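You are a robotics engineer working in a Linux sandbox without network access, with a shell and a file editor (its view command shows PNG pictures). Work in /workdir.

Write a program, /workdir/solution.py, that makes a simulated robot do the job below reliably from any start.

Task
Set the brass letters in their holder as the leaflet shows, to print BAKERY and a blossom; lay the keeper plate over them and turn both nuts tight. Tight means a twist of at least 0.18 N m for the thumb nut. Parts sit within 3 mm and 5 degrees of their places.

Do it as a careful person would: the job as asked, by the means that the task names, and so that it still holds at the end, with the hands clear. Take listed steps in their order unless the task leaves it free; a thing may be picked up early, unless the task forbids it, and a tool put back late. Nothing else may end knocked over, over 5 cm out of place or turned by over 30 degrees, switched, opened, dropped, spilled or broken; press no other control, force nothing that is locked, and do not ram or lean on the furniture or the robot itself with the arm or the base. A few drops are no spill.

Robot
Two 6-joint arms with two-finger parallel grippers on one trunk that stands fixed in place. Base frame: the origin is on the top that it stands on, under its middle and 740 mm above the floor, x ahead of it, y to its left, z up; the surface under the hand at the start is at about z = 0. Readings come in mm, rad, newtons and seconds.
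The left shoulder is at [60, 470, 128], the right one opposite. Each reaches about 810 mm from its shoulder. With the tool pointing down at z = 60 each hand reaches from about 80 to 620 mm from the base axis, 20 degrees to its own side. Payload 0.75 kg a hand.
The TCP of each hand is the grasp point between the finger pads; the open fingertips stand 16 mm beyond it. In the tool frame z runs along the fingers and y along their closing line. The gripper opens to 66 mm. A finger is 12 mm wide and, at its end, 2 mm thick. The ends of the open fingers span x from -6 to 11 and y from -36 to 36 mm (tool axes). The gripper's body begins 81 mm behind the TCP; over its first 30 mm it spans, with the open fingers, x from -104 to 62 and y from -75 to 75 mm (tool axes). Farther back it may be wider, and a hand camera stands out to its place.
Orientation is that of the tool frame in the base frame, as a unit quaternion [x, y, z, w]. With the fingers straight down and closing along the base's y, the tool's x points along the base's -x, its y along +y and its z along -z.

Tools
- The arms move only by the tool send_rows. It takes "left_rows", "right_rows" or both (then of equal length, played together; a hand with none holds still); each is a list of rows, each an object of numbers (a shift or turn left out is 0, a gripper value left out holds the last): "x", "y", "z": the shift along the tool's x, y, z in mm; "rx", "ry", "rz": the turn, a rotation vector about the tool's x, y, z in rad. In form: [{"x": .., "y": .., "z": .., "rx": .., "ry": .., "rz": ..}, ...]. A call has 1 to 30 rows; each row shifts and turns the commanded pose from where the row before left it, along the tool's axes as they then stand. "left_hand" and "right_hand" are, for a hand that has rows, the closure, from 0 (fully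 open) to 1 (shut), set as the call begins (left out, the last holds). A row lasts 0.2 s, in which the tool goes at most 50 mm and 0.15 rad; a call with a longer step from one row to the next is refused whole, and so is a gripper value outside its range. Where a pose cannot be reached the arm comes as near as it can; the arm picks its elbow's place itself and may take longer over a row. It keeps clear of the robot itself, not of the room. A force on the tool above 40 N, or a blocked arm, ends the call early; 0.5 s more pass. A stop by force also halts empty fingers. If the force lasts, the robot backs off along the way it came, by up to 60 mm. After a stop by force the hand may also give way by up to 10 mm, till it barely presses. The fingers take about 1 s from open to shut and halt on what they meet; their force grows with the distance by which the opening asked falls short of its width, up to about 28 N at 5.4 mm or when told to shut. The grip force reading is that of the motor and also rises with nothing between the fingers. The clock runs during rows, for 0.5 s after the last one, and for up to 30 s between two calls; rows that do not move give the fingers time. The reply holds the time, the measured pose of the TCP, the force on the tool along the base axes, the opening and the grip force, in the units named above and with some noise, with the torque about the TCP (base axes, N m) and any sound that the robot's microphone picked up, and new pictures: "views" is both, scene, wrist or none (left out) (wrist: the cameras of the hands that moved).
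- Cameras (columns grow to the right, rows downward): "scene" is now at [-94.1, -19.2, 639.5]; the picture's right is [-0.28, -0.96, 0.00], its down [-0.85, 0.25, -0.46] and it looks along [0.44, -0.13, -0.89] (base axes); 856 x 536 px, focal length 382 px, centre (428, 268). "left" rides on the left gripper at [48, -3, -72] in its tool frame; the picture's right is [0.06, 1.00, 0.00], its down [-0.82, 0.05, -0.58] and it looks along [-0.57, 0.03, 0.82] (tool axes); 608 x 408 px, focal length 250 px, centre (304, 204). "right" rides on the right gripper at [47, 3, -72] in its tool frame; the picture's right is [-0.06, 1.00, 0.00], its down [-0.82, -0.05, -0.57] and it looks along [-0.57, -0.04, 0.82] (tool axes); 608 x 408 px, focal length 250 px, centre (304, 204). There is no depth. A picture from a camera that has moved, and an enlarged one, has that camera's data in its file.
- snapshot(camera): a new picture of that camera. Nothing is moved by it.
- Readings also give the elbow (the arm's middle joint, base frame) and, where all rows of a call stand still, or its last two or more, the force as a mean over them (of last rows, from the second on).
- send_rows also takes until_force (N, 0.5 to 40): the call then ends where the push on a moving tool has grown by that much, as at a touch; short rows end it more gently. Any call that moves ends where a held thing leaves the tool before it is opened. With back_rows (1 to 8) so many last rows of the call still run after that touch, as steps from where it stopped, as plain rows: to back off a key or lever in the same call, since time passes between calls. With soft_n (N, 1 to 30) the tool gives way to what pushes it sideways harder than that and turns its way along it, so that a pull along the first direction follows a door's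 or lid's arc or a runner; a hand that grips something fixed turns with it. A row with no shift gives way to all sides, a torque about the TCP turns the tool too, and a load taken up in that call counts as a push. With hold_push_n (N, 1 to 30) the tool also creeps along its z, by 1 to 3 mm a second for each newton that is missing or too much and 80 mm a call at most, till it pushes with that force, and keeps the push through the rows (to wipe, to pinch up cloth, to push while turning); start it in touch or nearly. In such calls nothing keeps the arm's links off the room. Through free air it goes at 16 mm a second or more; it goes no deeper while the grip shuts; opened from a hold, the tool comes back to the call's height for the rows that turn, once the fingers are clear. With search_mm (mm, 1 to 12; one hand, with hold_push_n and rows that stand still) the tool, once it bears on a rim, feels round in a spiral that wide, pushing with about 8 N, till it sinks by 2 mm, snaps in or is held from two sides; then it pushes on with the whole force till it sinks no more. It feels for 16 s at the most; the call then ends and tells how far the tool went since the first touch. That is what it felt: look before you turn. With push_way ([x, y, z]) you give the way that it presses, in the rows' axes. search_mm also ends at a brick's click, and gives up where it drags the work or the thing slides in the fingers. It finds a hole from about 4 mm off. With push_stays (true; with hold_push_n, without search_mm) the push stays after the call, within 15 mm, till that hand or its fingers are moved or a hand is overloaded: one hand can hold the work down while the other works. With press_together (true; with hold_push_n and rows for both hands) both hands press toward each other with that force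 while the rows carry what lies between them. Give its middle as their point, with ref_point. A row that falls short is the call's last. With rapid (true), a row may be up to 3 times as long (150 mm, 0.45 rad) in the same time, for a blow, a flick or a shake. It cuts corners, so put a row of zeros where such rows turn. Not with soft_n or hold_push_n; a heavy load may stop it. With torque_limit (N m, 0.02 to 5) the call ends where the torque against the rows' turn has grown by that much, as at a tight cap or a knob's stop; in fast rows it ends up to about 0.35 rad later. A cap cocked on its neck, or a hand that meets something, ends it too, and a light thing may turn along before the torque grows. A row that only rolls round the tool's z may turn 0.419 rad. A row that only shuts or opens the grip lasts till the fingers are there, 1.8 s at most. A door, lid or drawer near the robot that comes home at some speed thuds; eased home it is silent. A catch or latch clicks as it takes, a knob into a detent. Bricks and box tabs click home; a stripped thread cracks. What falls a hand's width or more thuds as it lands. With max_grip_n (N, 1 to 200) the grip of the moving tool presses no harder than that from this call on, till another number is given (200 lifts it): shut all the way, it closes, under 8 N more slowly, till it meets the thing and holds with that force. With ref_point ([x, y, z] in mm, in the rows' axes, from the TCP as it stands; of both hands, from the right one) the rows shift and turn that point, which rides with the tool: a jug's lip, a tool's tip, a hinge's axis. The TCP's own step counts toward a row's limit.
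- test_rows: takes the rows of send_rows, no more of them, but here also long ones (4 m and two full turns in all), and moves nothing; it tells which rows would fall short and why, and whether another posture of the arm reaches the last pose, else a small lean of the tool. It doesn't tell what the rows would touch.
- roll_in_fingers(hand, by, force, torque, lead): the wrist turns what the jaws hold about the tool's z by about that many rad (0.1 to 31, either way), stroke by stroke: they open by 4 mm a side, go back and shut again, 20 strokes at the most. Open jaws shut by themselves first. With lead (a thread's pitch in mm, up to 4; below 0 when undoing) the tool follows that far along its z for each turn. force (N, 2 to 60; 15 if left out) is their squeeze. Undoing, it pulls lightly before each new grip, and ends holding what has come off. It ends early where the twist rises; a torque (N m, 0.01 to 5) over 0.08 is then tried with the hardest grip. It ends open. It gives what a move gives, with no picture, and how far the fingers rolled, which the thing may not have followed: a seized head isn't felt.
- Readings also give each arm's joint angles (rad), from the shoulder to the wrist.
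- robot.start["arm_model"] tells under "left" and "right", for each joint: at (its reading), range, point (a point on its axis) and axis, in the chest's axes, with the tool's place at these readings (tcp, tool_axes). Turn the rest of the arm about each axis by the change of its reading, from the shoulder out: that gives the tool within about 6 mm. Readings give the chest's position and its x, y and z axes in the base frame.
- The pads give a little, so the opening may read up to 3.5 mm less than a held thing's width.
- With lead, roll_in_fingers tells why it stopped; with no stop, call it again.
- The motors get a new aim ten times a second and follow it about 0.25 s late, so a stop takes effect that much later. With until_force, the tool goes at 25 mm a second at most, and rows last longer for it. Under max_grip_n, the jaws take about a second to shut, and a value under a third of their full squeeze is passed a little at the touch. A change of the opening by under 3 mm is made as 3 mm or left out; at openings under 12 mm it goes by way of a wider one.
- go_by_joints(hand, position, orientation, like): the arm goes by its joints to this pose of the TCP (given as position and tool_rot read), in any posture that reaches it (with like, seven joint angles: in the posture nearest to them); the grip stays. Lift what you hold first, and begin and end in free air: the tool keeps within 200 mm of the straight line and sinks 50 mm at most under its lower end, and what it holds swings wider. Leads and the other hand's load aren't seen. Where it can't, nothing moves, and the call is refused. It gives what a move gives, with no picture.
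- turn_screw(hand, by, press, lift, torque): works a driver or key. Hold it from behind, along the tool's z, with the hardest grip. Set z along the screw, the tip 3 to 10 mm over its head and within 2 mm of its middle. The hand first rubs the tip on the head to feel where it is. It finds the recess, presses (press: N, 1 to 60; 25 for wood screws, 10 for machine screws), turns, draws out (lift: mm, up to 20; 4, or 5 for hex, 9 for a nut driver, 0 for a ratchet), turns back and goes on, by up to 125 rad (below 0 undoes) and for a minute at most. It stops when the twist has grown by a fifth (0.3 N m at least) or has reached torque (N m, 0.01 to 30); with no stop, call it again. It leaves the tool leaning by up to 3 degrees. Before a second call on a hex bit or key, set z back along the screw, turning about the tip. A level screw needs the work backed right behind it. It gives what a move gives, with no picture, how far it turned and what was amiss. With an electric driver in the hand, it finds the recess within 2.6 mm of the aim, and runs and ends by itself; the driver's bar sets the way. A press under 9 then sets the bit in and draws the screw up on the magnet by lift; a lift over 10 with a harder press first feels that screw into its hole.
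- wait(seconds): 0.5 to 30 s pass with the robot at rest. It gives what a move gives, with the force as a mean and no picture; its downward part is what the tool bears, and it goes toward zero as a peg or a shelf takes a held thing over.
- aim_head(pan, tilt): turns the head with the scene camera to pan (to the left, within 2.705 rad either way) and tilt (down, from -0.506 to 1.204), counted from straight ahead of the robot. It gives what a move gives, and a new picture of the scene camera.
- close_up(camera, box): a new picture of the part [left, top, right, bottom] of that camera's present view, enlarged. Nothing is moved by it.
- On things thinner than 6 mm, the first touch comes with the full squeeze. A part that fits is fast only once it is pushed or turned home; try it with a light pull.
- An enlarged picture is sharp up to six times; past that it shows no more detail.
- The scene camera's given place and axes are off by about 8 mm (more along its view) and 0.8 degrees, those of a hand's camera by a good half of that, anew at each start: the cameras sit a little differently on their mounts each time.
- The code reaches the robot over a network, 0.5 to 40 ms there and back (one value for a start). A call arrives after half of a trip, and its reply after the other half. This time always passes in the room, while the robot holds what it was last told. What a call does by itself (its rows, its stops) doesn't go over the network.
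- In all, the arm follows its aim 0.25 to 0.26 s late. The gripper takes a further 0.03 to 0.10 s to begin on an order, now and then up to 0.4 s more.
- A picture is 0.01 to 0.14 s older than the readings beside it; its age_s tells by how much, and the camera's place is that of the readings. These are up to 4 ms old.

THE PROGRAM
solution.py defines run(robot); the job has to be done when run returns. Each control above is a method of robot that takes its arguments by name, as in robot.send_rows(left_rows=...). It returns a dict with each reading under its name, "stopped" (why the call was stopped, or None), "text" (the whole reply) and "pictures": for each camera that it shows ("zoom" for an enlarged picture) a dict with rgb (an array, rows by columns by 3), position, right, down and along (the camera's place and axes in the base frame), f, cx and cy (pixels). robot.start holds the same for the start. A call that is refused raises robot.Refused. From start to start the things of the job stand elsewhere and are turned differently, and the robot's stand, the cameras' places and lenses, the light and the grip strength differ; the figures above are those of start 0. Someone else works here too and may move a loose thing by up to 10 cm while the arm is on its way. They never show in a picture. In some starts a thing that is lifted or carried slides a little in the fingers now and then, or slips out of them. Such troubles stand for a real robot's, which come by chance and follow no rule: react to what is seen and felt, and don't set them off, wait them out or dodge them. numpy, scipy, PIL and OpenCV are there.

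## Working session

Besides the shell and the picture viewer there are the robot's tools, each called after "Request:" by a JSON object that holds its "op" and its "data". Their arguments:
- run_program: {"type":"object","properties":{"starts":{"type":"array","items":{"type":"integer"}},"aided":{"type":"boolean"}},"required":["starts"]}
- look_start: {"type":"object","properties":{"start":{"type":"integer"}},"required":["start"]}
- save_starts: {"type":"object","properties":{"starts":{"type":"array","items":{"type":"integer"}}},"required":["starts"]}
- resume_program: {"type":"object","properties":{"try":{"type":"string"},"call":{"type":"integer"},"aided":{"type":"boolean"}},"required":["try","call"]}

Start 0 reads:
t: 0.0
left_position: [349.0, 46.7, 213.8]
left_tool_rot: [0.005, 1.0, 0.01, -0.007]
left_ft_force: [1.5, -1.3, 0.2]
left_torque: [0.03, -0.02, 0.01]
left_gripper_width: 66.1
left_finger_force: 0.1
left_joint angles: [0.972, 0.648, 0.0, 0.644, 0.002, 1.873, 0.963]
left_elbow: [189.0, 281.1, 331.0]
right_position: [312.1, -165.2, 237.6]
right_tool_rot: [-0.002, 1.0, -0.007, -0.006]
right_ft_force: [0.7, -0.4, 0.5]
right_torque: [0.02, -0.01, -0.04]
right_gripper_width: 66.1
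right_finger_force: 0.2
right_joint angles: [0.88, 0.138, 0.0, 1.365, 0.0, 1.658, 0.876]
right_elbow: [124.0, -393.1, 416.8]
chest position: [0.1, -0.0, 128.2]
chest axes: [[1.0, 0.0, 0.0], [0.0, 1.0, 0.0], [0.0, 0.0, 1.0]]
head pan, tilt: [-0.284, 1.089]
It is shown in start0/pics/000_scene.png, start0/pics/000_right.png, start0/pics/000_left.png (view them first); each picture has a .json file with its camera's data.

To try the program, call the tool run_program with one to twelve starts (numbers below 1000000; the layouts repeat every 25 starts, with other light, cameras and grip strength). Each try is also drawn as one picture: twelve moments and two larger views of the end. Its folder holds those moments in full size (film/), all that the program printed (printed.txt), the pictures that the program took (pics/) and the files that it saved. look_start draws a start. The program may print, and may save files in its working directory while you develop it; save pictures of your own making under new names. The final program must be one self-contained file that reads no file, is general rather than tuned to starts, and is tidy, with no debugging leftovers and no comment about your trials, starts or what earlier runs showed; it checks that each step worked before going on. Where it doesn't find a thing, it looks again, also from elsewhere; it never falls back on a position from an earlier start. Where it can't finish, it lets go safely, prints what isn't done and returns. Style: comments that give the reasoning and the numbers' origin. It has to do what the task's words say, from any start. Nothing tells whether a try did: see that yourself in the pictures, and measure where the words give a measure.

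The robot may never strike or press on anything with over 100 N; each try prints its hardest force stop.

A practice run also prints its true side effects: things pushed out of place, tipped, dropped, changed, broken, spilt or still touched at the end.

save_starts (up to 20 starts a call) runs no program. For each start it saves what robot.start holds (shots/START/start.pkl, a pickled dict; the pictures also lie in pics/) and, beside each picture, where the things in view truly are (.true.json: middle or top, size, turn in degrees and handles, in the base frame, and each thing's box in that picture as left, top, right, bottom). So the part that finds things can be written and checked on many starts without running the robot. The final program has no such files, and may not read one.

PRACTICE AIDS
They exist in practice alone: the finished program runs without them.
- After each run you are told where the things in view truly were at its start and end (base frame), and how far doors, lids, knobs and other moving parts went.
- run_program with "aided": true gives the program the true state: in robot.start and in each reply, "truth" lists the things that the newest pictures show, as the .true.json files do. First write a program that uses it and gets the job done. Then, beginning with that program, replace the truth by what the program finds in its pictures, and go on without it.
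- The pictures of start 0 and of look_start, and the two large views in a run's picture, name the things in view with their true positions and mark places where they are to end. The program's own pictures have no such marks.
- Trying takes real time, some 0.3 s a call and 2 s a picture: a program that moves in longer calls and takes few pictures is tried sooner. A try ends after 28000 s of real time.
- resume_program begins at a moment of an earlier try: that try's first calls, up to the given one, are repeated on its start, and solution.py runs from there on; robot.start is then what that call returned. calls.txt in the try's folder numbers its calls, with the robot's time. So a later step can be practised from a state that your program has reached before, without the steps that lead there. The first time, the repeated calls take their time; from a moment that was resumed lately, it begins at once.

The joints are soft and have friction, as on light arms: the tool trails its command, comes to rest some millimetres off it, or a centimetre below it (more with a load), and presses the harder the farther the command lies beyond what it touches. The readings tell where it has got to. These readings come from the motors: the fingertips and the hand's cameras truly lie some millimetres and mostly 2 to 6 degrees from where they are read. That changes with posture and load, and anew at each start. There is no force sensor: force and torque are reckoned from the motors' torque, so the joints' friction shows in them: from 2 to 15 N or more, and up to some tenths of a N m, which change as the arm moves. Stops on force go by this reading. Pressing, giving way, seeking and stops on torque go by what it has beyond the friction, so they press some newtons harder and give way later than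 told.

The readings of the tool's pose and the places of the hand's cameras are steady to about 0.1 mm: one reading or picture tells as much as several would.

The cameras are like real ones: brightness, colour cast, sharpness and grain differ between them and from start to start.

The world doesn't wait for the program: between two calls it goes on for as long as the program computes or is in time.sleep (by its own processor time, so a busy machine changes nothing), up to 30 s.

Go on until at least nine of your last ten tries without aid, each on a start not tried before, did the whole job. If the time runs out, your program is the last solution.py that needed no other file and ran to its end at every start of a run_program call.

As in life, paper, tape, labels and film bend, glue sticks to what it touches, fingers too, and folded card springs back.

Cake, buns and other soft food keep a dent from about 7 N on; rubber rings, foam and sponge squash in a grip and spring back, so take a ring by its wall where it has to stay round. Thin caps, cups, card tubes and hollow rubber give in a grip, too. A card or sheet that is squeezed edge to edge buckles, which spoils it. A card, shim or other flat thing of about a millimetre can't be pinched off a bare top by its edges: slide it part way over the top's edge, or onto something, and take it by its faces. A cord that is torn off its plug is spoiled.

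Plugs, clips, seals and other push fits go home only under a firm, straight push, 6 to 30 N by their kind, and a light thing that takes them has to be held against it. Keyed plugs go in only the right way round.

```bash
cd /workdir; ls -laR . | head -50; cat start0/pics/*.json; nproc; free -g; python3 -V
```

```text
.:
total 16
drwxr-xr-x  4 agent agent 4096 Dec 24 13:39 .
drwxr-xr-x 22 root  root  4096 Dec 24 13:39 ..
drwxr-xr-x  2 agent agent 4096 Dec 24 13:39 pics
drwxr-xr-x  3 agent agent 4096 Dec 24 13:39 start0

./pics:
total 8
drwxr-xr-x 2 agent agent 4096 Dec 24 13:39 .
drwxr-xr-x 4 agent agent 4096 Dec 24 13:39 ..

./start0:
total 12
drwxr-xr-x 3 agent agent 4096 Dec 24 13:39 .
drwxr-xr-x 4 agent agent 4096 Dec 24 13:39 ..
drwxr-xr-x 2 agent agent 4096 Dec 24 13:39 pics

./start0/pics:
total 1264
drwxr-xr-x 2 agent agent   4096 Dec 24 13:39 .
drwxr-xr-x 3 agent agent   4096 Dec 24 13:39 ..
-rw-r--r-- 1 agent agent    193 Jan  1  1970 000_left.json
-rw-r--r-- 1 agent agent 283191 Jan  1  1970 000_left.png
-rw-r--r-- 1 agent agent    197 Jan  1  1970 000_right.json
-rw-r--r-- 1 agent agent 364368 Jan  1  1970 000_right.png
-rw-r--r-- 1 agent agent    192 Jan  1  1970 000_scene.json
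-rw-r--r-- 1 agent agent 620331 Jan  1  1970 000_scene.png
{"position": [302.2, 43.3, 285.9], "right": [-0.0518, 0.9985, 0.018], "down": [0.8244, 0.0325, 0.5651], "along": [0.5636, 0.0441, -0.8248], "f": 249.5, "cx": 304.0, "cy": 204.0, "age_s": 0.032}{"position": [265.4, -161.0, 309.3], "right": [0.0558, 0.9983, -0.0167], "down": [0.8236, -0.0365, 0.566], "along": [0.5644, -0.0453, -0.8243], "f": 249.5, "cx": 304.0, "cy": 204.0, "age_s": 0.016}{"position": [-94.1, -19.2, 639.5], "right": [-0.28, -0.96, 0.0], "down": [-0.8511, 0.2482, -0.4626], "along": [0.4441, -0.1295, -0.8866], "f": 382.4, "cx": 428.0, "cy": 268.0, "age_s": 0.039}2
               total        used        free      shared  buff/cache   available
Mem:               3           0           3           0           0           3
Swap:              0           0           0
Python 3.13.15
```

View /workdir/start0/pics/000_scene.png

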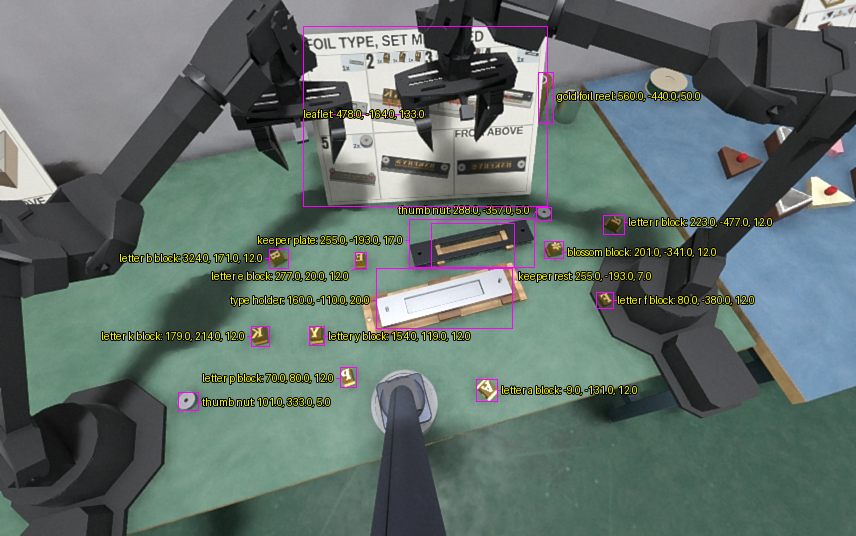

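View /workdir/start0/pics/000_right.png

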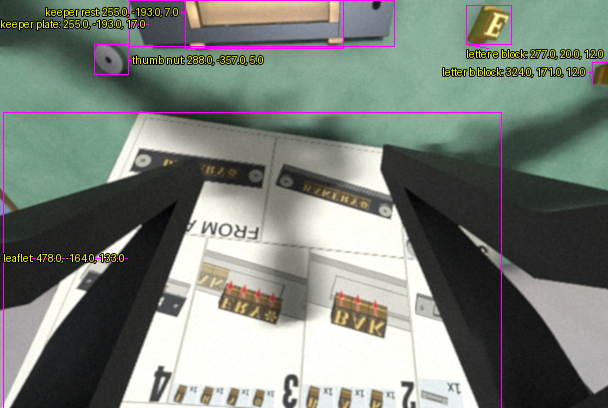

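View /workdir/start0/pics/000_left.png

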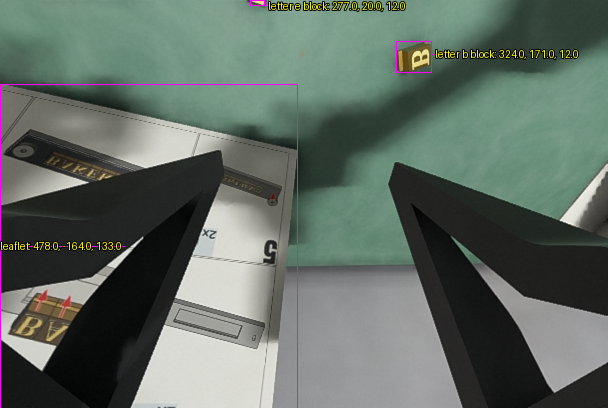

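Request:
{"op": "save_starts", "data": {"starts": [0,1,2,3,4,5,6,7,8,9,10,11,12,13,14,15,16,17,18,19]}}

```text
shots/0: start.pkl, pics/000_scene.true.json, pics/000_right.true.json, pics/000_left.true.json
shots/1: start.pkl, pics/000_scene.true.json, pics/000_right.true.json, pics/000_left.true.json
shots/2: start.pkl, pics/000_scene.true.json, pics/000_right.true.json, pics/000_left.true.json
shots/3: start.pkl, pics/000_scene.true.json, pics/000_right.true.json, pics/000_left.true.json
shots/4: start.pkl, pics/000_scene.true.json, pics/000_right.true.json, pics/000_left.true.json
shots/5: start.pkl, pics/000_scene.true.json, pics/000_right.true.json, pics/000_left.true.json
shots/6: start.pkl, pics/000_scene.true.json, pics/000_right.true.json, pics/000_left.true.json
shots/7: start.pkl, pics/000_scene.true.json, pics/000_right.true.json, pics/000_left.true.json
shots/8: start.pkl, pics/000_scene.true.json, pics/000_right.true.json, pics/000_left.true.json
shots/9: start.pkl, pics/000_scene.true.json, pics/000_right.true.json, pics/000_left.true.json
shots/10: start.pkl, pics/000_scene.true.json, pics/000_right.true.json, pics/000_left.true.json
shots/11: start.pkl, pics/000_scene.true.json, pics/000_right.true.json, pics/000_left.true.json
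shots/12: start.pkl, pics/000_scene.true.json, pics/000_right.true.json, pics/000_left.true.json
shots/13: start.pkl, pics/000_scene.true.json, pics/000_right.true.json, pics/000_left.true.json
shots/14: start.pkl, pics/000_scene.true.json, pics/000_right.true.json, pics/000_left.true.json
shots/15: start.pkl, pics/000_scene.true.json, pics/000_right.true.json, pics/000_left.true.json
shots/16: start.pkl, pics/000_scene.true.json, pics/000_right.true.json, pics/000_left.true.json
shots/17: start.pkl, pics/000_scene.true.json, pics/000_right.true.json, pics/000_left.true.json
shots/18: start.pkl, pics/000_scene.true.json, pics/000_right.true.json, pics/000_left.true.json
shots/19: start.pkl, pics/000_scene.true.json, pics/000_right.true.json, pics/000_left.true.json
```

Request:
{"op": "look_start", "data": {"start": 1}}

```text
t: 0.0
left_position: [346.9, 60.9, 213.8]
left_tool_rot: [0.004, 1.0, 0.01, -0.008]
left_ft_force: [-0.9, 0.8, -0.4]
left_torque: [0.0, 0.0, 0.0]
left_gripper_width: 66.1
left_finger_force: 0.0
left_joint angles: [0.958, 0.567, 0.0, 0.785, 0.002, 1.812, 0.951]
left_elbow: [181.0, 297.1, 349.0]
right_position: [340.2, -243.3, 251.7]
right_tool_rot: [-0.002, 1.0, -0.006, -0.008]
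right_ft_force: [0.5, 0.5, -0.6]
right_torque: [-0.01, -0.03, -0.01]
right_gripper_width: 66.1
right_finger_force: 0.1
right_joint angles: [0.681, 0.019, 0.0, 1.47, 0.0, 1.674, 0.675]
right_elbow: [111.1, -428.9, 426.9]
chest position: [-0.0, -0.2, 127.9]
chest axes: [[1.0, 0.0004, 0.0], [-0.0004, 1.0, 0.0], [0.0, 0.0, 1.0]]
head pan, tilt: [0.173, 1.086]
pictures: runs/002_start1/pics/000_scene.png, runs/002_start1/pics/000_right.png, runs/002_start1/pics/000_left.png
```

```bash
cd /workdir; cat shots/0/pics/000_scene.true.json; echo; python3 -c "
import pickle
d=pickle.load(open('shots/0/start.pkl','rb'))
for k,v in d.items():
    if k=='pictures':
        for c,p in v.items(): print(c,{a:(b.shape if a=='rgb' else b) for a,b in p.items()})
    else: print(k,repr(v))
"; ls -R shots/0 runs
```

```text
{"time_s": 0.0, "things": [{"name": "letter b block", "centre": [324.0, 171.0, 12.0], "size": [18.0, 28.0, 23.0], "yaw": 20.0, "tilt": 0, "foot_top_z": [0.0, 23.0], "box": [269, 249, 288, 268]}, {"name": "letter a block", "centre": [-9.0, -131.0, 12.0], "size": [20.0, 28.0, 23.0], "yaw": 118.0, "tilt": 0, "foot_top_z": [0.0, 23.0], "box": [476, 379, 497, 401]}, {"name": "letter k block", "centre": [179.0, 214.0, 12.0], "size": [21.0, 28.0, 23.0], "yaw": -90.0, "tilt": 0, "foot_top_z": [0.0, 23.0], "box": [251, 326, 269, 346]}, {"name": "letter e block", "centre": [277.0, 20.0, 12.0], "size": [17.0, 28.0, 23.0], "yaw": -103.0, "tilt": 0, "foot_top_z": [0.0, 23.0], "box": [355, 252, 366, 269]}, {"name": "letter r block", "centre": [223.0, -477.0, 12.0], "size": [20.0, 28.0, 23.0], "yaw": 126.0, "tilt": 0, "foot_top_z": [0.0, 23.0], "box": [603, 215, 624, 234]}, {"name": "letter y block", "centre": [154.0, 119.0, 12.0], "size": [20.0, 28.0, 23.0], "yaw": -99.0, "tilt": 0, "foot_top_z":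 [0.0, 23.0], "box": [309, 326, 324, 345]}, {"name": "blossom block", "centre": [201.0, -341.0, 12.0], "size": [20.0, 28.0, 23.0], "yaw": -2.0, "tilt": 0, "foot_top_z": [0.0, 23.0], "box": [544, 241, 563, 258]}, {"name": "keeper plate", "centre": [255.0, -193.0, 17.0], "size": [235.0, 48.0, 5.0], "yaw": -91.0, "tilt": 0, "foot_top_z": [14.0, 19.0], "box": [409, 219, 534, 267]}, {"name": "thumb nut", "centre": [101.0, 333.0, 5.0], "size": [26.0, 26.0, 10.0], "yaw": 2.0, "tilt": 0, "foot_top_z": [0.0, 11.0], "box": [178, 392, 198, 410]}, {"name": "thumb nut", "centre": [288.0, -357.0, 5.0], "size": [26.0, 26.0, 10.0], "yaw": 45.0, "tilt": 0, "foot_top_z": [0.0, 11.0], "box": [536, 207, 551, 220]}, {"name": "leaflet", "centre": [478.0, -164.0, 133.0], "size": [420.0, 193.0, 265.0], "yaw": -102.0, "tilt": 0, "foot_top_z": [0.0, 265.0], "box": [303, 26, 547, 206]}, {"name": "keeper rest", "centre": [255.0, -193.0, 7.0], "size": [150.0, 56.0, 14.0], "yaw": -91.0, "tilt": 0, "foot_top_z": [0.0, 14.0], "box": [431, 223, 514, 267]}, {"name": "type holder", "centre": [160.0, -110.0, 20.0], "size": [235.0, 52.0, 28.0], "yaw": -90.0, "tilt": 0, "foot_top_z": [6.0, 34.0], "box": [376, 268, 512, 328]}, {"name": "letter p block", "centre": [70.0, 80.0, 12.0], "size": [17.0, 28.0, 23.0], "yaw": -86.0, "tilt": 0, "foot_top_z": [0.0, 23.0], "box": [340, 367, 356, 387]}, {"name": "letter f block", "centre": [80.0, -380.0, 12.0], "size": [16.0, 28.0, 23.0], "yaw": -85.0, "tilt": 0, "foot_top_z": [0.0, 23.0], "box": [596, 292, 613, 308]}, {"name": "gold foil reel", "centre": [560.0, -440.0, 50.0], "size": [54.0, 54.0, 100.0], "yaw": 90.0, "tilt": 0, "foot_top_z": [0.0, 100.0], "box": [538, 72, 553, 123]}]}
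stopped None
text 't: 0.0\nleft_position: [349.0, 46.7, 213.8]\nleft_tool_rot: [0.005, 1.0, 0.01, -0.007]\nleft_ft_force: [1.5, -1.3, 0.2]\nleft_torque: [0.03, -0.02, 0.01]\nleft_gripper_width: 66.1\nleft_finger_force: 0.1\nleft_joint angles: [0.972, 0.648, 0.0, 0.644, 0.002, 1.873, 0.963]\nleft_elbow: [189.0, 281.1, 331.0]\nright_position: [312.1, -165.2, 237.6]\nright_tool_rot: [-0.002, 1.0, -0.007, -0.006]\nright_ft_force: [0.7, -0.4, 0.5]\nright_torque: [0.02, -0.01, -0.04]\nright_gripper_width: 66.1\nright_finger_force: 0.2\nright_joint angles: [0.88, 0.138, 0.0, 1.365, 0.0, 1.658, 0.876]\nright_elbow: [124.0, -393.1, 416.8]\nchest position: [0.1, -0.0, 128.2]\nchest axes: [[1.0, 0.0, 0.0], [0.0, 1.0, 0.0], [0.0, 0.0, 1.0]]\nhead pan, tilt: [-0.284, 1.089]'
t 0.0
left_position [349.0, 46.7, 213.8]
left_tool_rot [0.005, 1.0, 0.01, -0.007]
left_ft_force [1.5, -1.3, 0.2]
left_torque [0.03, -0.02, 0.01]
left_gripper_width 66.1
left_finger_force 0.1
left_joint angles [0.972, 0.648, 0.0, 0.644, 0.002, 1.873, 0.963]
left_elbow [189.0, 281.1, 331.0]
right_position [312.1, -165.2, 237.6]
right_tool_rot [-0.002, 1.0, -0.007, -0.006]
right_ft_force [0.7, -0.4, 0.5]
right_torque [0.02, -0.01, -0.04]
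right_gripper_width 66.1
right_finger_force 0.2
right_joint angles [0.88, 0.138, 0.0, 1.365, 0.0, 1.658, 0.876]
right_elbow [124.0, -393.1, 416.8]
chest position [0.1, -0.0, 128.2]
chest axes [[1.0, 0.0, 0.0], [0.0, 1.0, 0.0], [0.0, 0.0, 1.0]]
head pan, tilt [-0.284, 1.089]
scene {'position': array([-94.1, -19.2, 639.5]), 'right': array([-0.28, -0.96,  0.  ]), 'down': array([-0.8511,  0.2482, -0.4626]), 'along': array([ 0.4441, -0.1295, -0.8866]), 'f': 382.4, 'cx': 428.0, 'cy': 268.0, 'age_s': 0.039, 'rgb': (536, 856, 3)}
right {'position': array([ 265.4, -161. ,  309.3]), 'right': array([ 0.0558,  0.9983, -0.0167]), 'down': array([ 0.8236, -0.0365,  0.566 ]), 'along': array([ 0.5644, -0.0453, -0.8243]), 'f': 249.5, 'cx': 304.0, 'cy': 204.0, 'age_s': 0.016, 'rgb': (408, 608, 3)}
left {'position': array([302.2,  43.3, 285.9]), 'right': array([-0.0518,  0.9985,  0.018 ]), 'down': array([0.8244, 0.0325, 0.5651]), 'along': array([ 0.5636,  0.0441, -0.8248]), 'f': 249.5, 'cx': 304.0, 'cy': 204.0, 'age_s': 0.032, 'rgb': (408, 608, 3)}
arm_model {'left': {'at': [0.97162, 0.64839, 0.0, 0.64455, 0.0014, 1.87221, 0.9629], 'range': [[-3.05433, 3.05433], [-1.81514, 1.22173], [0.0, 0.0], [0.03491, 3.10669], [-3.05433, 3.05433], [-1.8326, 2.19911], [-3.05433, 3.05433]], 'point': [[60.0, 470.0, -48.0], [60.0, 470.0, 0.0], [60.0, 470.0, 0.0], [189.0, 281.2, 203.2], [297.4, 122.4, 258.1], [351.7, 43.0, 285.5], [350.2, 44.9, 180.8]], 'axis': [[0.0, 0.0, -1.0], [0.8258, 0.564, 0.0], [0.0, 0.0, 0.0], [0.8258, 0.564, 0.0], [-0.5424, 0.7941, -0.2743], [0.826, 0.5637, -0.0013], [0.0143, -0.0186, 0.9997]], 'slides': [False, False, False, False, False, False, False], 'tcp': [348.9, 46.7, 85.8], 'tool_axes': [[-0.9999, 0.0081, 0.0136], [0.0083, 0.9998, 0.0185], [-0.0135, 0.0186, -0.9997]]}, 'right':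 {'at': [0.87982, 0.13771, 0.0, 1.36537, 0.00087, 1.65824, 0.87546], 'range': [[-3.05433, 3.05433], [-1.81514, 1.22173], [0.0, 0.0], [0.03491, 3.10669], [-3.05433, 3.05433], [-1.8326, 2.19911], [-3.05433, 3.05433]], 'point': [[60.0, -470.0, -48.0], [60.0, -470.0, 0.0], [60.0, -470.0, 0.0], [123.8, -392.8, 289.0], [251.0, -239.0, 302.5], [314.6, -162.1, 309.3], [313.2, -163.7, 204.6]], 'axis': [[0.0, 0.0, 1.0], [-0.7706, 0.6373, 0.0], [0.0, 0.0, 0.0], [-0.7706, 0.6373, 0.0], [0.6358, 0.7688, 0.0677], [-0.7706, 0.6373, 0.0008], [-0.0132, -0.0147, -0.9998]], 'slides': [False, False, False, False, False, False, False], 'tcp': [312.0, -165.1, 109.6], 'tool_axes': [[-0.9999, -0.0034, 0.0125], [-0.0036, 0.9999, -0.0147], [-0.0124, -0.0147, -0.9998]]}}
runs:
002_start1

runs/002_start1:
pics

runs/002_start1/pics:
000_left.json
000_left.png
000_right.json
000_right.png
000_scene.json
000_scene.png

shots/0:
pics
start.pkl

shots/0/pics:
000_left.json
000_left.png
000_left.true.json
000_right.json
000_right.png
000_right.true.json
000_scene.json
000_scene.png
000_scene.true.json
```

View /workdir/runs/002_start1/pics/000_scene.png

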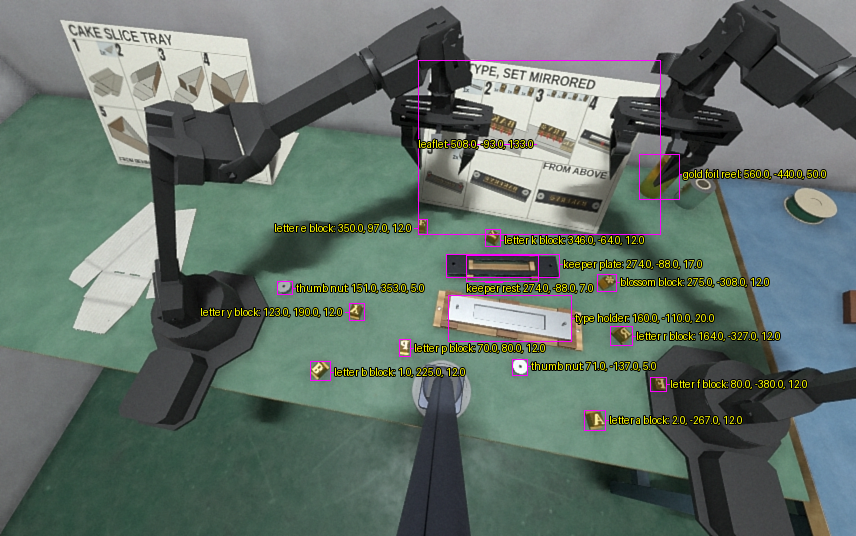

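Request:
{"op": "save_starts", "data": {"starts": [20,21,22,23,24,25,26,27,28,29,30,31,32,33,34,35,36,37,38,39]}}

```text
shots/20: start.pkl, pics/000_scene.true.json, pics/000_right.true.json, pics/000_left.true.json
shots/21: start.pkl, pics/000_scene.true.json, pics/000_right.true.json, pics/000_left.true.json
shots/22: start.pkl, pics/000_scene.true.json, pics/000_right.true.json, pics/000_left.true.json
shots/23: start.pkl, pics/000_scene.true.json, pics/000_right.true.json, pics/000_left.true.json
shots/24: start.pkl, pics/000_scene.true.json, pics/000_right.true.json, pics/000_left.true.json
shots/25: start.pkl, pics/000_scene.true.json, pics/000_right.true.json, pics/000_left.true.json
shots/26: start.pkl, pics/000_scene.true.json, pics/000_right.true.json, pics/000_left.true.json
shots/27: start.pkl, pics/000_scene.true.json, pics/000_right.true.json, pics/000_left.true.json
shots/28: start.pkl, pics/000_scene.true.json, pics/000_right.true.json, pics/000_left.true.json
shots/29: start.pkl, pics/000_scene.true.json, pics/000_right.true.json, pics/000_left.true.json
shots/30: start.pkl, pics/000_scene.true.json, pics/000_right.true.json, pics/000_left.true.json
shots/31: start.pkl, pics/000_scene.true.json, pics/000_right.true.json, pics/000_left.true.json
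shots/32: start.pkl, pics/000_scene.true.json, pics/000_right.true.json, pics/000_left.true.json
shots/33: start.pkl, pics/000_scene.true.json, pics/000_right.true.json, pics/000_left.true.json
shots/34: start.pkl, pics/000_scene.true.json, pics/000_right.true.json, pics/000_left.true.json
shots/35: start.pkl, pics/000_scene.true.json, pics/000_right.true.json, pics/000_left.true.json
shots/36: start.pkl, pics/000_scene.true.json, pics/000_right.true.json, pics/000_left.true.json
shots/37: start.pkl, pics/000_scene.true.json, pics/000_right.true.json, pics/000_left.true.json
shots/38: start.pkl, pics/000_scene.true.json, pics/000_right.true.json, pics/000_left.true.json
shots/39: start.pkl, pics/000_scene.true.json, pics/000_right.true.json, pics/000_left.true.json
```

```bash
cd /workdir; cat > tab.py <<'E'
import json,pickle,glob
for s in range(40):
    try: T=json.load(open(f'shots/{s}/pics/000_scene.true.json'))['things']
    except: continue
    d=pickle.load(open(f'shots/{s}/start.pkl','rb'))
    print(s,d['head pan, tilt'],d['left_position'],d['right_position'],d['scene']['position'] if 'scene' in d else '', d['pictures']['scene']['position'], d['pictures']['scene']['f'],d['pictures']['left']['f'])
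    print('   ',' | '.join(f"{t['name'].replace('letter ','').replace(' block','')} {t['centre'][0]:.0f},{t['centre'][1]:.0f},{t['yaw']:.0f}"+(f" T{t['tilt']}" if t['tilt'] else '') for t in T))
E
python3 tab.py
```

```text
0 [-0.284, 1.089] [349.0, 46.7, 213.8] [312.1, -165.2, 237.6]  [-94.1 -19.2 639.5] 382.4 249.5
    b 324,171,20 | a -9,-131,118 | k 179,214,-90 | e 277,20,-103 | r 223,-477,126 | y 154,119,-99 | blossom 201,-341,-2 | keeper plate 255,-193,-91 | thumb nut 101,333,2 | thumb nut 288,-357,45 | leaflet 478,-164,-102 | keeper rest 255,-193,-91 | type holder 160,-110,-90 | p 70,80,-86 | f 80,-380,-85 | gold foil reel 560,-440,90
1 [0.173, 1.086] [346.9, 60.9, 213.8] [340.2, -243.3, 251.7]  [-92.1  11.7 639.8] 331.7 249.5
    b 1,225,58 | a 2,-267,-73 | k 346,-64,157 | e 350,97,94 | r 164,-327,-45 | y 123,190,86 | blossom 275,-308,35 | keeper plate 274,-88,-81 | thumb nut 151,353,-163 | thumb nut 71,-137,-128 | leaflet 508,-93,-93 | keeper rest 274,-88,-81 | type holder 160,-110,-90 | p 70,80,-86 | gold foil reel 560,-440,90 | f 80,-380,-85
2 [-0.099, 1.201] [356.7, 218.1, 215.9] [342.3, -80.8, 214.3]  [-100.6   -5.9  632.5] 397.9 249.5
    b 241,126,-2 | a 179,-396,-142 | k 120,334,33 | e 249,241,-108 | r 66,-225,12 | y 214,-103,172 | blossom 3,-160,-106 | keeper plate 274,-112,-92 | thumb nut 22,83,-46 | thumb nut 112,-299,-143 | leaflet 441,-177,-83 | keeper rest 274,-112,-92 | type holder 160,-110,-90 | p 70,80,-86 | f 80,-380,-85 | gold foil reel 560,-440,90
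3 [-0.033, 1.183] [326.5, 134.0, 215.2] [311.3, -168.3, 265.6]  [-99.   -2.1 633.4] 399.9 249.5
    b 119,116,108 | a 3,-226,71 | k 22,157,43 | e -11,82,-155 | r 327,-312,-68 | y 172,279,-60 | blossom 29,-117,-109 | keeper plate 278,-21,-74 | thumb nut 241,178,-80 | thumb nut 245,-207,-68 | leaflet 490,-179,-84 | keeper rest 278,-21,-74 | type holder 160,-110,-90 | p 70,80,-86 | f 80,-380,-85 | gold foil reel 560,-440,90
4 [0.038, 1.201] [351.4, 29.8, 212.8] [390.5, -437.5, 299.7]  [-100.3    2.2  632.4] 380.0 249.5
    b 64,183,141 | a 285,-376,-165 | k 6,84,52 | e -66,266,14 | r 208,-307,176 | y 232,182,156 | blossom 46,-255,-167 | keeper plate 225,-60,-90 | thumb nut 187,93,-57 | thumb nut 285,-46,-77 | leaflet 440,-61,-96 | keeper rest 225,-60,-90 | gold foil reel 510,-390,90 | silver foil reel 490,-470,90 | type holder 110,-60,-90 | p 20,130,-86
5 [-0.284, 1.201] [394.5, 470.2, 202.0] [377.7, -453.7, 309.7]  [-102.7  -16.9  632.4] 409.7 249.5
    b 75,175,-163 | a 0,-235,19 | k 107,62,84 | e -27,105,-88 | r 193,-278,33 | y 172,98,98 | blossom 188,-493,-161 | keeper plate 214,-118,-86 | thumb nut 96,124,81 | thumb nut 147,-338,-3 | leaflet 458,700,-90 | gold foil reel 510,-440,90 | silver foil reel 490,-520,90 | leaflet 414,-66,-80
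6 [-0.042, 1.176] [301.3, 185.1, 274.0] [320.8, -145.8, 215.4]  [-98.4  -2.6 633.8] 345.1 249.5
    b 21,147,145 | a 59,-72,-52 | k 213,218,68 | e 124,173,76 | r 26,-319,119 | y 212,141,-152 | blossom 37,-198,68 | keeper plate 312,-34,-87 | thumb nut 47,247,72 | thumb nut 275,-208,-80 | keeper rest 312,-34,-87 | leaflet 500,-20,-84 | type holder 160,-60,-90 | p 70,130,-86 | f 80,-330,-85 | gold foil reel 560,-390,90
7 [-0.012, 1.147] [347.1, 62.4, 213.9] [304.9, -179.5, 251.1]  [-95.8  -0.8 635.7] 432.7 249.5
    b 284,133,86 | a 358,-19,96 | k 177,197,127 | e 11,351,-39 | r 163,-370,108 | y 83,275,125 | blossom 298,-262,-82 | keeper plate 275,-94,-85 | thumb nut 58,202,-28 | thumb nut 73,-54,20 | leaflet 497,-58,-93 | keeper rest 275,-94,-85 | type holder 160,-60,-90 | p 70,130,-86 | f 80,-330,-85 | gold foil reel 560,-390,90
8 [-0.075, 1.101] [286.9, 19.1, 213.6] [343.4, -238.1, 258.2]  [-92.4  -5.  638.8] 325.2 249.5
    b 6,199,-26 | a -27,-233,0 | k 251,42,180 | e 227,244,-10 | r 170,-297,51 | y 242,169,131 | blossom 78,-256,145 | keeper plate 227,-110,-75 | thumb nut 136,148,50 | thumb nut 234,-320,157 | leaflet 437,-57,-83 | keeper rest 227,-110,-75 | type holder 110,-60,-90 | gold foil reel 510,-390,90 | p 20,130,-86 | silver foil reel 490,-470,90
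9 [-0.232, 1.054] [282.6, 62.3, 269.3] [355.4, -218.7, 215.9]  [-90.5 -16.4 642. ] 345.5 249.5
    b 132,169,21 | a 347,-191,24 | k 247,198,121 | e 190,120,-167 | r 118,-284,173 | y 35,222,-95 | blossom 142,-241,80 | keeper plate 264,-96,-85 | thumb nut 289,97,-29 | thumb nut 302,-424,-38 | keeper rest 264,-96,-85 | leaflet 523,-24,-91 | type holder 160,-60,-90 | gold foil reel 560,-390,90 | p 70,130,-86 | silver foil reel 540,-470,90
10 [-0.161, 1.19] [343.0, 81.6, 213.9] [343.1, -239.0, 261.3]  [-100.3   -9.8  633. ] 425.7 249.5
    b 202,290,10 | a 36,-158,11 | k 83,206,-45 | e 99,160,-87 | r 193,-299,141 | y 265,132,-110 | blossom 258,-272,-14 | keeper plate 293,-114,-89 | thumb nut 79,-49,31 | thumb nut 18,-301,-155 | leaflet 473,-109,-96 | keeper rest 293,-114,-89 | type holder 160,-110,-90 | p 70,80,-86 | gold foil reel 560,-440,90 | f 80,-380,-85
11 [-0.346, 1.126] [305.1, 180.3, 293.0] [340.3, -92.3, 214.3]  [-98.1 -22.4 637.1] 367.0 249.5
    b 228,62,-2 | a 30,-234,-177 | k 118,244,165 | e 210,227,-110 | r 224,3,158 | y 294,104,152 | blossom 129,-332,-90 | keeper plate 289,-71,-89 | thumb nut 0,186,-18 | thumb nut 334,-383,-101 | leaflet 447,-109,-92 | keeper rest 289,-71,-89 | type holder 160,-110,-90 | p 70,80,-86 | f 80,-380,-85 | gold foil reel 560,-440,90
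12 [-0.11, 0.937] [333.9, 114.1, 240.0] [324.7, -138.6, 237.8]  [-80.8  -8.8 650.8] 325.1 249.5
    b 223,257,-64 | a 54,-280,107 | k 220,135,-65 | e 135,196,-153 | r 363,-153,17 | y 73,355,146 | blossom 299,-373,-130 | keeper plate 265,-108,-97 | thumb nut 136,132,72 | thumb nut 202,-356,-128 | keeper rest 265,-108,-97 | leaflet 509,-63,-85 | type holder 160,-110,-90 | p 70,80,-86 | f 80,-380,-85 | gold foil reel 560,-440,90
13 [-0.216, 1.183] [287.1, 3.9, 213.3] [318.1, -271.9, 276.9]  [-100.3  -13.2  633.4] 360.1 249.5
    b 150,193,-45 | a 241,-248,-23 | k 163,69,51 | e 127,249,104 | r 7,-187,-4 | y 263,152,-96 | blossom 153,-314,-127 | keeper plate 221,-82,-92 | thumb nut 34,146,145 | thumb nut 179,-386,12 | leaflet 395,-142,-87 | keeper rest 221,-82,-92 | type holder 110,-110,-90 | gold foil reel 510,-440,90 | p 20,80,-86 | silver foil reel 490,-520,90
14 [-0.11, 1.107] [348.9, 49.5, 234.3] [334.6, -251.3, 275.1]  [-93.   -7.4 638.4] 405.7 249.5
    b 165,238,40 | a 301,-363,16 | k 165,154,-177 | e 325,92,87 | r 259,-266,3 | y 12,341,-44 | blossom 45,-287,-172 | keeper plate 251,-23,-95 | thumb nut 328,-81,19 | thumb nut 228,-338,45 | leaflet 474,-123,-87 | keeper rest 251,-23,-95 | type holder 160,-60,-90 | gold foil reel 560,-390,90 | p 70,130,-86 | f 80,-330,-85
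15 [-0.564, 1.201] [349.2, 43.4, 213.7] [397.5, -314.7, 260.0]  [-109.6  -31.9  632.4] 322.8 249.5
    b 221,98,98 | a -62,-54,-167 | k 45,220,-53 | e 183,-14,-163 | r 209,-389,-139 | y 210,193,31 | blossom 162,-246,-56 | keeper plate 254,-46,-89 | thumb nut 322,153,-37 | thumb nut -31,-332,-57 | leaflet 437,-118,-96 | keeper rest 254,-46,-89 | gold foil reel 510,-390,90 | silver foil reel 490,-470,90 | type holder 110,-60,-90 | p 20,130,-86
16 [-0.211, 1.028] [342.3, 81.9, 214.4] [354.9, -220.1, 215.7]  [-88.3 -15.4 643.9] 347.7 249.5
    b 44,220,-90 | a 236,-286,82 | k 41,120,-59 | e 98,128,132 | r 233,-93,170 | y 129,79,-108 | blossom 234,-388,157 | keeper plate 317,-151,-98 | thumb nut 281,184,113 | thumb nut 215,-452,15 | leaflet 487,-28,-92 | keeper rest 317,-151,-98 | type holder 160,-110,-90 | p 70,80,-86 | gold foil reel 560,-440,90 | f 80,-380,-85
17 [-0.33, 1.201] [361.9, 208.5, 215.7] [331.3, -121.8, 214.8]  [-103.5  -19.4  632.4] 347.8 249.5
    b 143,83,-89 | a 278,-331,171 | k -1,114,-107 | e 265,93,-64 | r -2,-189,89 | y 49,169,80 | blossom 50,-124,-148 | keeper plate 268,-110,-90 | thumb nut 315,240,103 | thumb nut 131,-311,-63 | leaflet 487,-128,-94 | keeper rest 268,-110,-90 | type holder 160,-110,-90 | p 70,80,-86 | f 80,-380,-85 | gold foil reel 560,-440,90
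18 [-0.208, 1.138] [287.4, 9.4, 213.5] [327.4, -326.0, 254.8]  [-96.6 -13.4 636.3] 420.5 249.5
    b 230,-37,87 | a 36,-94,-90 | k 54,273,37 | e 82,192,113 | r 226,-337,-66 | y 31,190,-143 | blossom 28,-279,54 | keeper plate 323,-108,-82 | thumb nut 217,200,-121 | thumb nut 84,-279,116 | keeper rest 323,-108,-82 | type holder 160,-110,-90 | leaflet 496,-131,-93 | p 70,80,-86 | gold foil reel 560,-440,90 | f 80,-380,-85
19 [-0.332, 1.107] [285.8, 40.6, 265.0] [287.5, -206.8, 293.8]  [-96.4 -21.9 638.3] 325.9 249.5
    b 253,-47,-100 | a 205,-274,168 | k 189,154,7 | e 53,-123,-92 | r 1,-123,-20 | y 22,145,-156 | blossom 422,-348,50 | keeper plate 276,-214,-93 | thumb nut 185,233,121 | thumb nut 218,-396,-154 | keeper rest 276,-214,-93 | leaflet 509,-45,-91 | type holder 160,-110,-90 | p 70,80,-86 | f 80,-380,-85 | gold foil reel 560,-440,90
20 [-0.26, 1.201] [349.0, 46.9, 213.6] [425.9, -355.3, 238.4]  [-102.3  -15.4  632.4] 374.1 249.5
    b 37,127,-28 | a -14,-137,26 | k 119,140,152 | e 238,115,-21 | r 18,-270,-163 | y 128,310,104 | blossom 257,-381,114 | keeper plate 276,-171,-80 | thumb nut 120,221,145 | thumb nut 184,-340,-23 | leaflet 482,-65,-82 | gold foil reel 560,-440,90 | silver foil reel 540,-520,90 | keeper rest 276,-171,-80 | type holder 160,-110,-90 | p 70,80,-86
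21 [-0.316, 1.201] [328.9, 128.9, 243.3] [316.5, -157.9, 216.0]  [-103.3  -18.6  632.4] 436.6 249.5
    b 208,184,46 | a 144,-361,-61 | k 97,188,122 | e 4,138,153 | r 270,-263,119 | y 312,173,118 | blossom 21,-212,134 | keeper plate 273,-61,-78 | thumb nut 264,102,60 | thumb nut 75,-200,-48 | leaflet 510,-172,-94 | keeper rest 273,-61,-78 | type holder 160,-110,-90 | p 70,80,-86 | f 80,-380,-85 | gold foil reel 560,-440,90
22 [-0.325, 1.094] [331.7, 121.2, 214.9] [326.8, -133.7, 256.4]  [-95.2 -21.9 639.2] 388.7 249.5
    b 34,143,31 | a 213,-463,71 | k 110,184,-101 | e 309,40,3 | r 230,-230,114 | y 7,86,124 | blossom 314,-211,68 | keeper plate 248,-78,-88 | thumb nut 264,171,28 | thumb nut 265,-348,-77 | leaflet 499,-112,-96 | keeper rest 248,-78,-88 | type holder 160,-110,-90 | p 70,80,-86 | f 80,-380,-85 | gold foil reel 560,-440,90
23 [-0.305, 1.201] [287.0, 208.0, 282.4] [281.2, -59.9, 263.0]  [-103.1  -18.   632.4] 338.5 249.5
    b 135,202,-130 | a 215,-425,4 | k 20,272,-117 | e 211,304,141 | r 3,-109,171 | y 46,180,-167 | blossom 206,-279,131 | keeper plate 224,32,-101 | thumb nut 128,140,-20 | thumb nut 257,-186,94 | leaflet 439,-118,-80 | keeper rest 224,32,-101 | type holder 110,-60,-90 | p 20,130,-86 | f 30,-330,-85
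24 [-0.112, 1.164] [341.5, 85.3, 214.1] [294.4, -195.7, 264.6]  [-97.8  -6.9 634.6] 321.2 249.5
    b 318,43,79 | a 184,-332,35 | k 36,259,-133 | e 187,96,-23 | r 112,-338,38 | y 302,-91,-35 | blossom 200,-402,37 | keeper plate 203,-161,-84 | thumb nut 201,281,-24 | thumb nut -41,-163,-3 | leaflet 477,-51,-90 | keeper rest 203,-161,-84 | type holder 110,-60,-90 | gold foil reel 510,-390,90 | p 20,130,-86 | f 30,-330,-85
25 [-0.038, 1.168] [345.8, 66.3, 214.1] [308.6, -171.7, 240.0]  [-97.6  -2.4 634.4] 326.3 249.5
    b 324,171,20 | a -9,-131,118 | k 179,214,-90 | e 277,20,-103 | r 223,-477,126 | y 154,119,-98 | blossom 201,-341,-2 | keeper plate 255,-193,-91 | thumb nut 101,333,2 | thumb nut 288,-357,45 | leaflet 478,-164,-102 | keeper rest 255,-193,-91 | type holder 160,-110,-90 | p 70,80,-86 | f 80,-380,-85 | gold foil reel 560,-440,90
26 [0.026, 1.112] [340.8, 92.8, 238.2] [295.4, -195.5, 285.4]  [-93.1   1.7 637.9] 343.4 249.5
    b 1,225,58 | a 2,-267,-73 | k 346,-64,157 | e 350,97,94 | r 164,-327,-45 | y 123,190,86 | blossom 275,-308,35 | keeper plate 274,-88,-81 | thumb nut 151,353,-163 | thumb nut 71,-137,-128 | leaflet 508,-93,-93 | keeper rest 274,-88,-81 | type holder 160,-110,-90 | p 70,80,-86 | f 80,-380,-85 | gold foil reel 560,-440,90
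27 [-0.007, 1.141] [326.2, 135.6, 215.5] [327.1, -131.7, 215.4]  [-9.54e+01 -4.00e-01  6.36e+02] 403.3 249.5
    b 241,126,-2 | a 179,-396,-142 | k 120,334,33 | e 249,241,-108 | r 66,-225,12 | y 214,-103,172 | blossom 3,-160,-106 | keeper plate 274,-112,-92 | thumb nut 22,83,-46 | thumb nut 111,-299,-143 | leaflet 441,-177,-83 | keeper rest 274,-112,-92 | type holder 160,-110,-90 | p 70,80,-86 | f 80,-380,-85 | gold foil reel 560,-440,90
28 [-0.075, 1.126] [328.2, 129.4, 215.4] [297.5, -191.5, 255.5]  [-94.3  -5.  637.1] 397.0 249.5
    b 119,116,108 | a 3,-226,71 | k 22,157,43 | e -11,82,-155 | r 327,-312,-68 | y 172,279,-60 | blossom 29,-117,-109 | keeper plate 278,-21,-74 | thumb nut 241,178,-80 | thumb nut 245,-207,-68 | leaflet 490,-179,-84 | keeper rest 278,-21,-74 | type holder 160,-110,-90 | p 70,80,-86 | f 80,-380,-85 | gold foil reel 560,-440,90
29 [0.127, 1.175] [287.5, -0.7, 213.2] [389.7, -410.6, 255.4]  [-98.7   7.8 633.9] 444.0 249.5
    b 64,183,141 | a 285,-376,-165 | k 6,84,52 | e -66,266,14 | r 208,-307,176 | y 232,182,156 | blossom 46,-255,-167 | keeper plate 225,-60,-90 | thumb nut 187,93,-57 | thumb nut 285,-47,-77 | leaflet 440,-62,-96 | keeper rest 225,-60,-90 | gold foil reel 510,-390,90 | silver foil reel 490,-470,90 | type holder 110,-60,-90 | p 20,130,-86
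30 [-0.49, 1.175] [394.5, 470.4, 202.1] [255.8, -363.5, 328.0]  [-105.4  -29.2  633.9] 346.5 249.5Traceback (most recent call last):
  File "/workdir/tab.py", line 7, in <module>
    print('   ',' | '.join(f"{t['name'].replace('letter ','').replace(' block','')} {t['centre'][0]:.0f},{t['centre'][1]:.0f},{t['yaw']:.0f}"+(f" T{t['tilt']}" if t['tilt'] else '') for t in T))
                ~~~~~~~~~~^^^^^^^^^^^^^^^^^^^^^^^^^^^^^^^^^^^^^^^^^^^^^^^^^^^^^^^^^^^^^^^^^^^^^^^^^^^^^^^^^^^^^^^^^^^^^^^^^^^^^^^^^^^^^^^^^^^^^^^^^^^^^^^^^^^^^^^^^^^^^^^^^^^^^^^^^^^^^^^^^^^^^^^
  File "/workdir/tab.py", line 7, in <genexpr>
    print('   ',' | '.join(f"{t['name'].replace('letter ','').replace(' block','')} {t['centre'][0]:.0f},{t['centre'][1]:.0f},{t['yaw']:.0f}"+(f" T{t['tilt']}" if t['tilt'] else '') for t in T))
                                                                                                                               ~^^^^^^^
KeyError: 'yaw'
```

```bash
cd /workdir; cat shots/30/pics/000_scene.true.json | head -c 1500; echo; python3 -c "
from PIL import Image
im=Image.new('RGB',(856*2,536*2))
for i,s in enumerate([5,30,15,4]):
    im.paste(Image.open(f'shots/{s}/pics/000_scene.png'),((i%2)*856,(i//2)*536))
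im.save('pics/m.png')"
```

```text
{"time_s": 0.0, "things": [{"name": "letter b block", "centre": [75.0, 175.0, 12.0], "size": [18.0, 28.0, 23.0], "yaw": -163.0, "tilt": 0, "foot_top_z": [0.0, 23.0], "box": [266, 364, 289, 384]}, {"name": "letter a block", "centre": [0.0, -235.0, 12.0], "size": [20.0, 28.0, 23.0], "yaw": 19.0, "tilt": 0, "foot_top_z": [0.0, 23.0], "box": [493, 293, 511, 312]}, {"name": "letter k block", "centre": [107.0, 62.0, 12.0], "size": [21.0, 28.0, 23.0], "yaw": 84.0, "tilt": 0, "foot_top_z": [0.0, 23.0], "box": [322, 318, 340, 337]}, {"name": "letter e block", "centre": [-27.0, 105.0, 12.0], "size": [17.0, 28.0, 23.0], "yaw": -88.0, "tilt": 0, "foot_top_z": [0.0, 23.0], "box": [329, 399, 347, 420]}, {"name": "letter r block", "centre": [193.0, -278.0, 12.0], "size": [20.0, 28.0, 23.0], "yaw": 33.0, "tilt": 0, "foot_top_z": [0.0, 23.0], "box": [461, 205, 476, 223]}, {"name": "letter y block", "centre": [172.0, 98.0, 12.0], "size": [20.0, 28.0, 23.0], "yaw": 98.0, "tilt": 0, "foot_top_z": [0.0, 23.0], "box": [290, 296, 310, 316]}, {"name": "blossom block", "centre": [188.0, -493.0, 12.0], "size": [20.0, 28.0, 23.0], "yaw": -161.0, "tilt": 0, "foot_top_z": [0.0, 23.0], "box": [546, 165, 563, 183]}, {"name": "keeper plate", "centre": [214.0, -118.0, 17.0], "size": [235.0, 48.0, 5.0], "yaw": -86.0, "tilt": 0, "foot_top_z": [14.0, 19.0], "box": [336, 201, 451, 276]}, {"name": "thumb nut", "centre": [96.0, 124.0, 5.0], "size": [26.0, 26.0, 10.0], "yaw": 81.0, "tilt": 0, "foot_top_z": [0.0, 11
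```

View /workdir/pics/m.png

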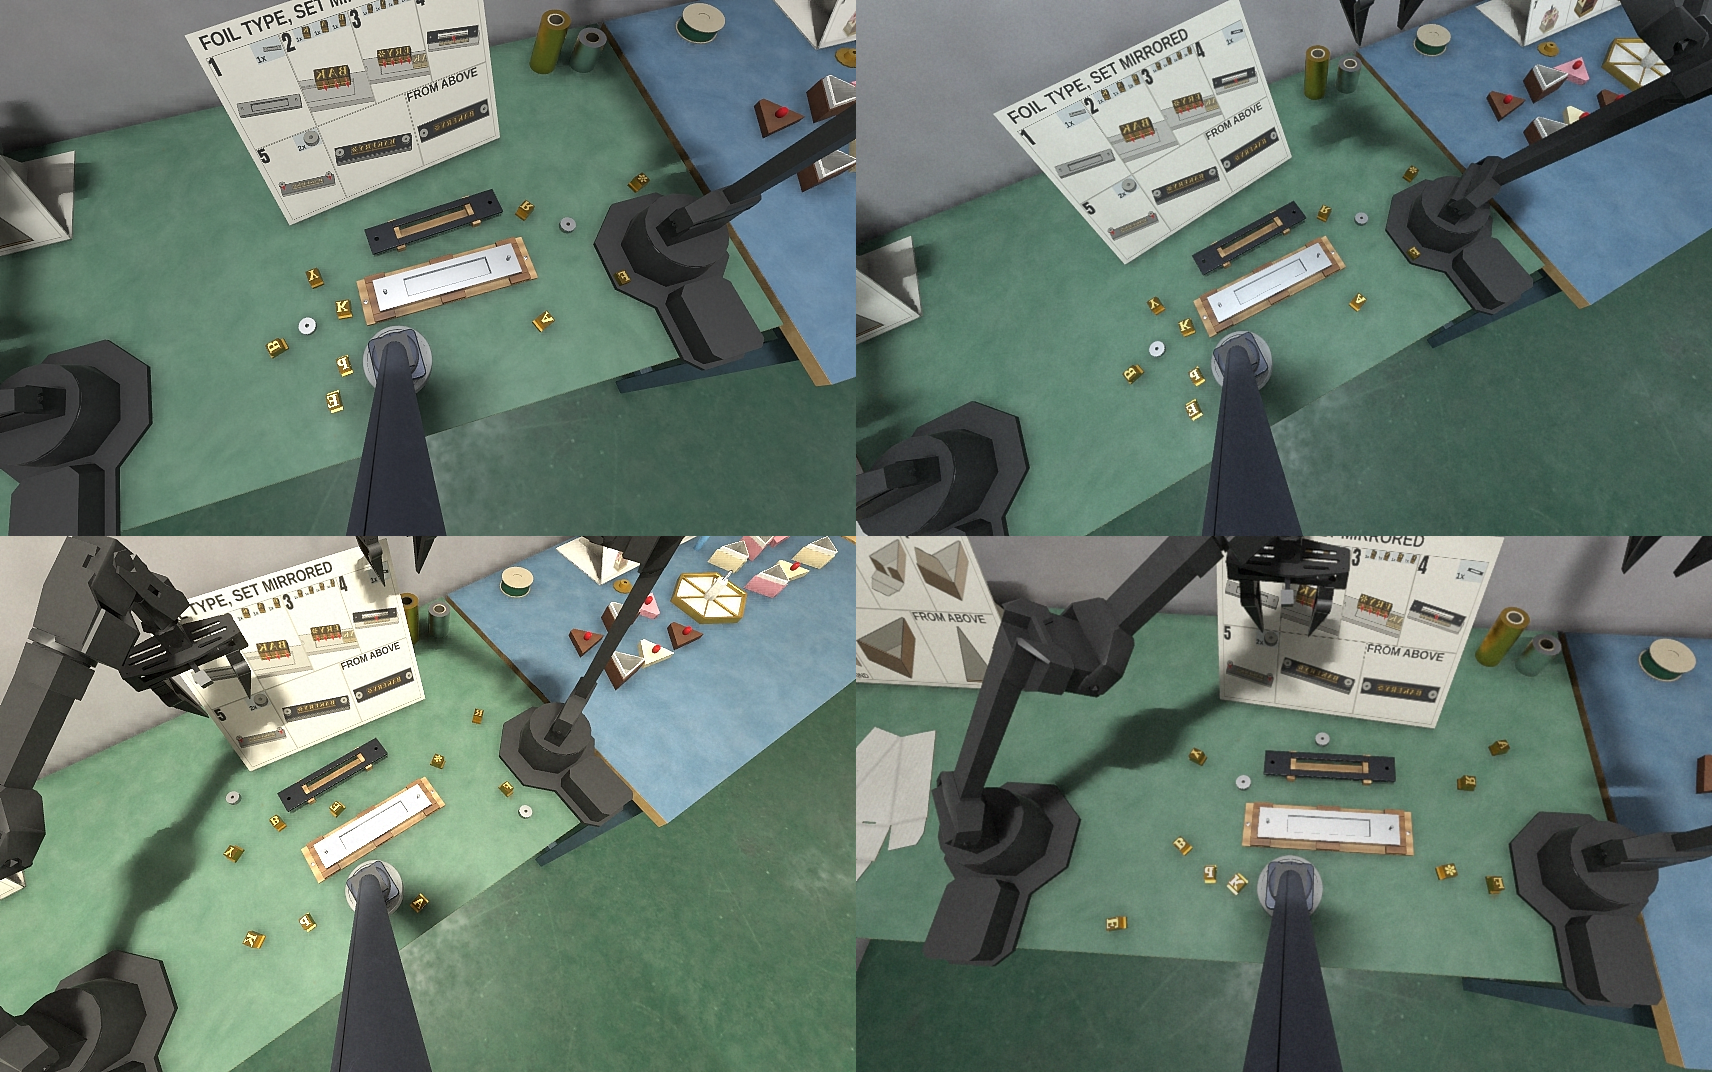

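```bash
cd /workdir; cat > solution.py <<'E'
import numpy as np, pickle, json
from PIL import Image
def run(robot):
    print(robot.start['text'])
    print(json.dumps(robot.start.get('truth')))
    print([m for m in dir(robot) if not m.startswith('_')])
    def cu(name,box):
        r=robot.close_up(camera='scene',box=box)
        p=r['pictures']['zoom']
        print(name,{k:(v.shape if k=='rgb' else v) for k,v in p.items()}, list(r.keys()))
        print(r['text'])
        Image.fromarray(p['rgb']).save(name+'.png')
    cu('leaf',[180,0,505,230])
    cu('leaf23',[290,10,430,110])
    cu('leaf4',[400,0,500,70])
    cu('leaf6',[330,80,500,190])
    cu('leaf5',[250,120,350,210])
    cu('leaf1',[210,40,310,130])
    cu('holder',[350,220,550,330])
    cu('keeper',[355,175,545,260])
    cu('letters',[255,255,365,365])
    cu('letters2',[315,345,365,420])
    cu('nut',[285,305,330,345])
E
```

```text
(no output)
```

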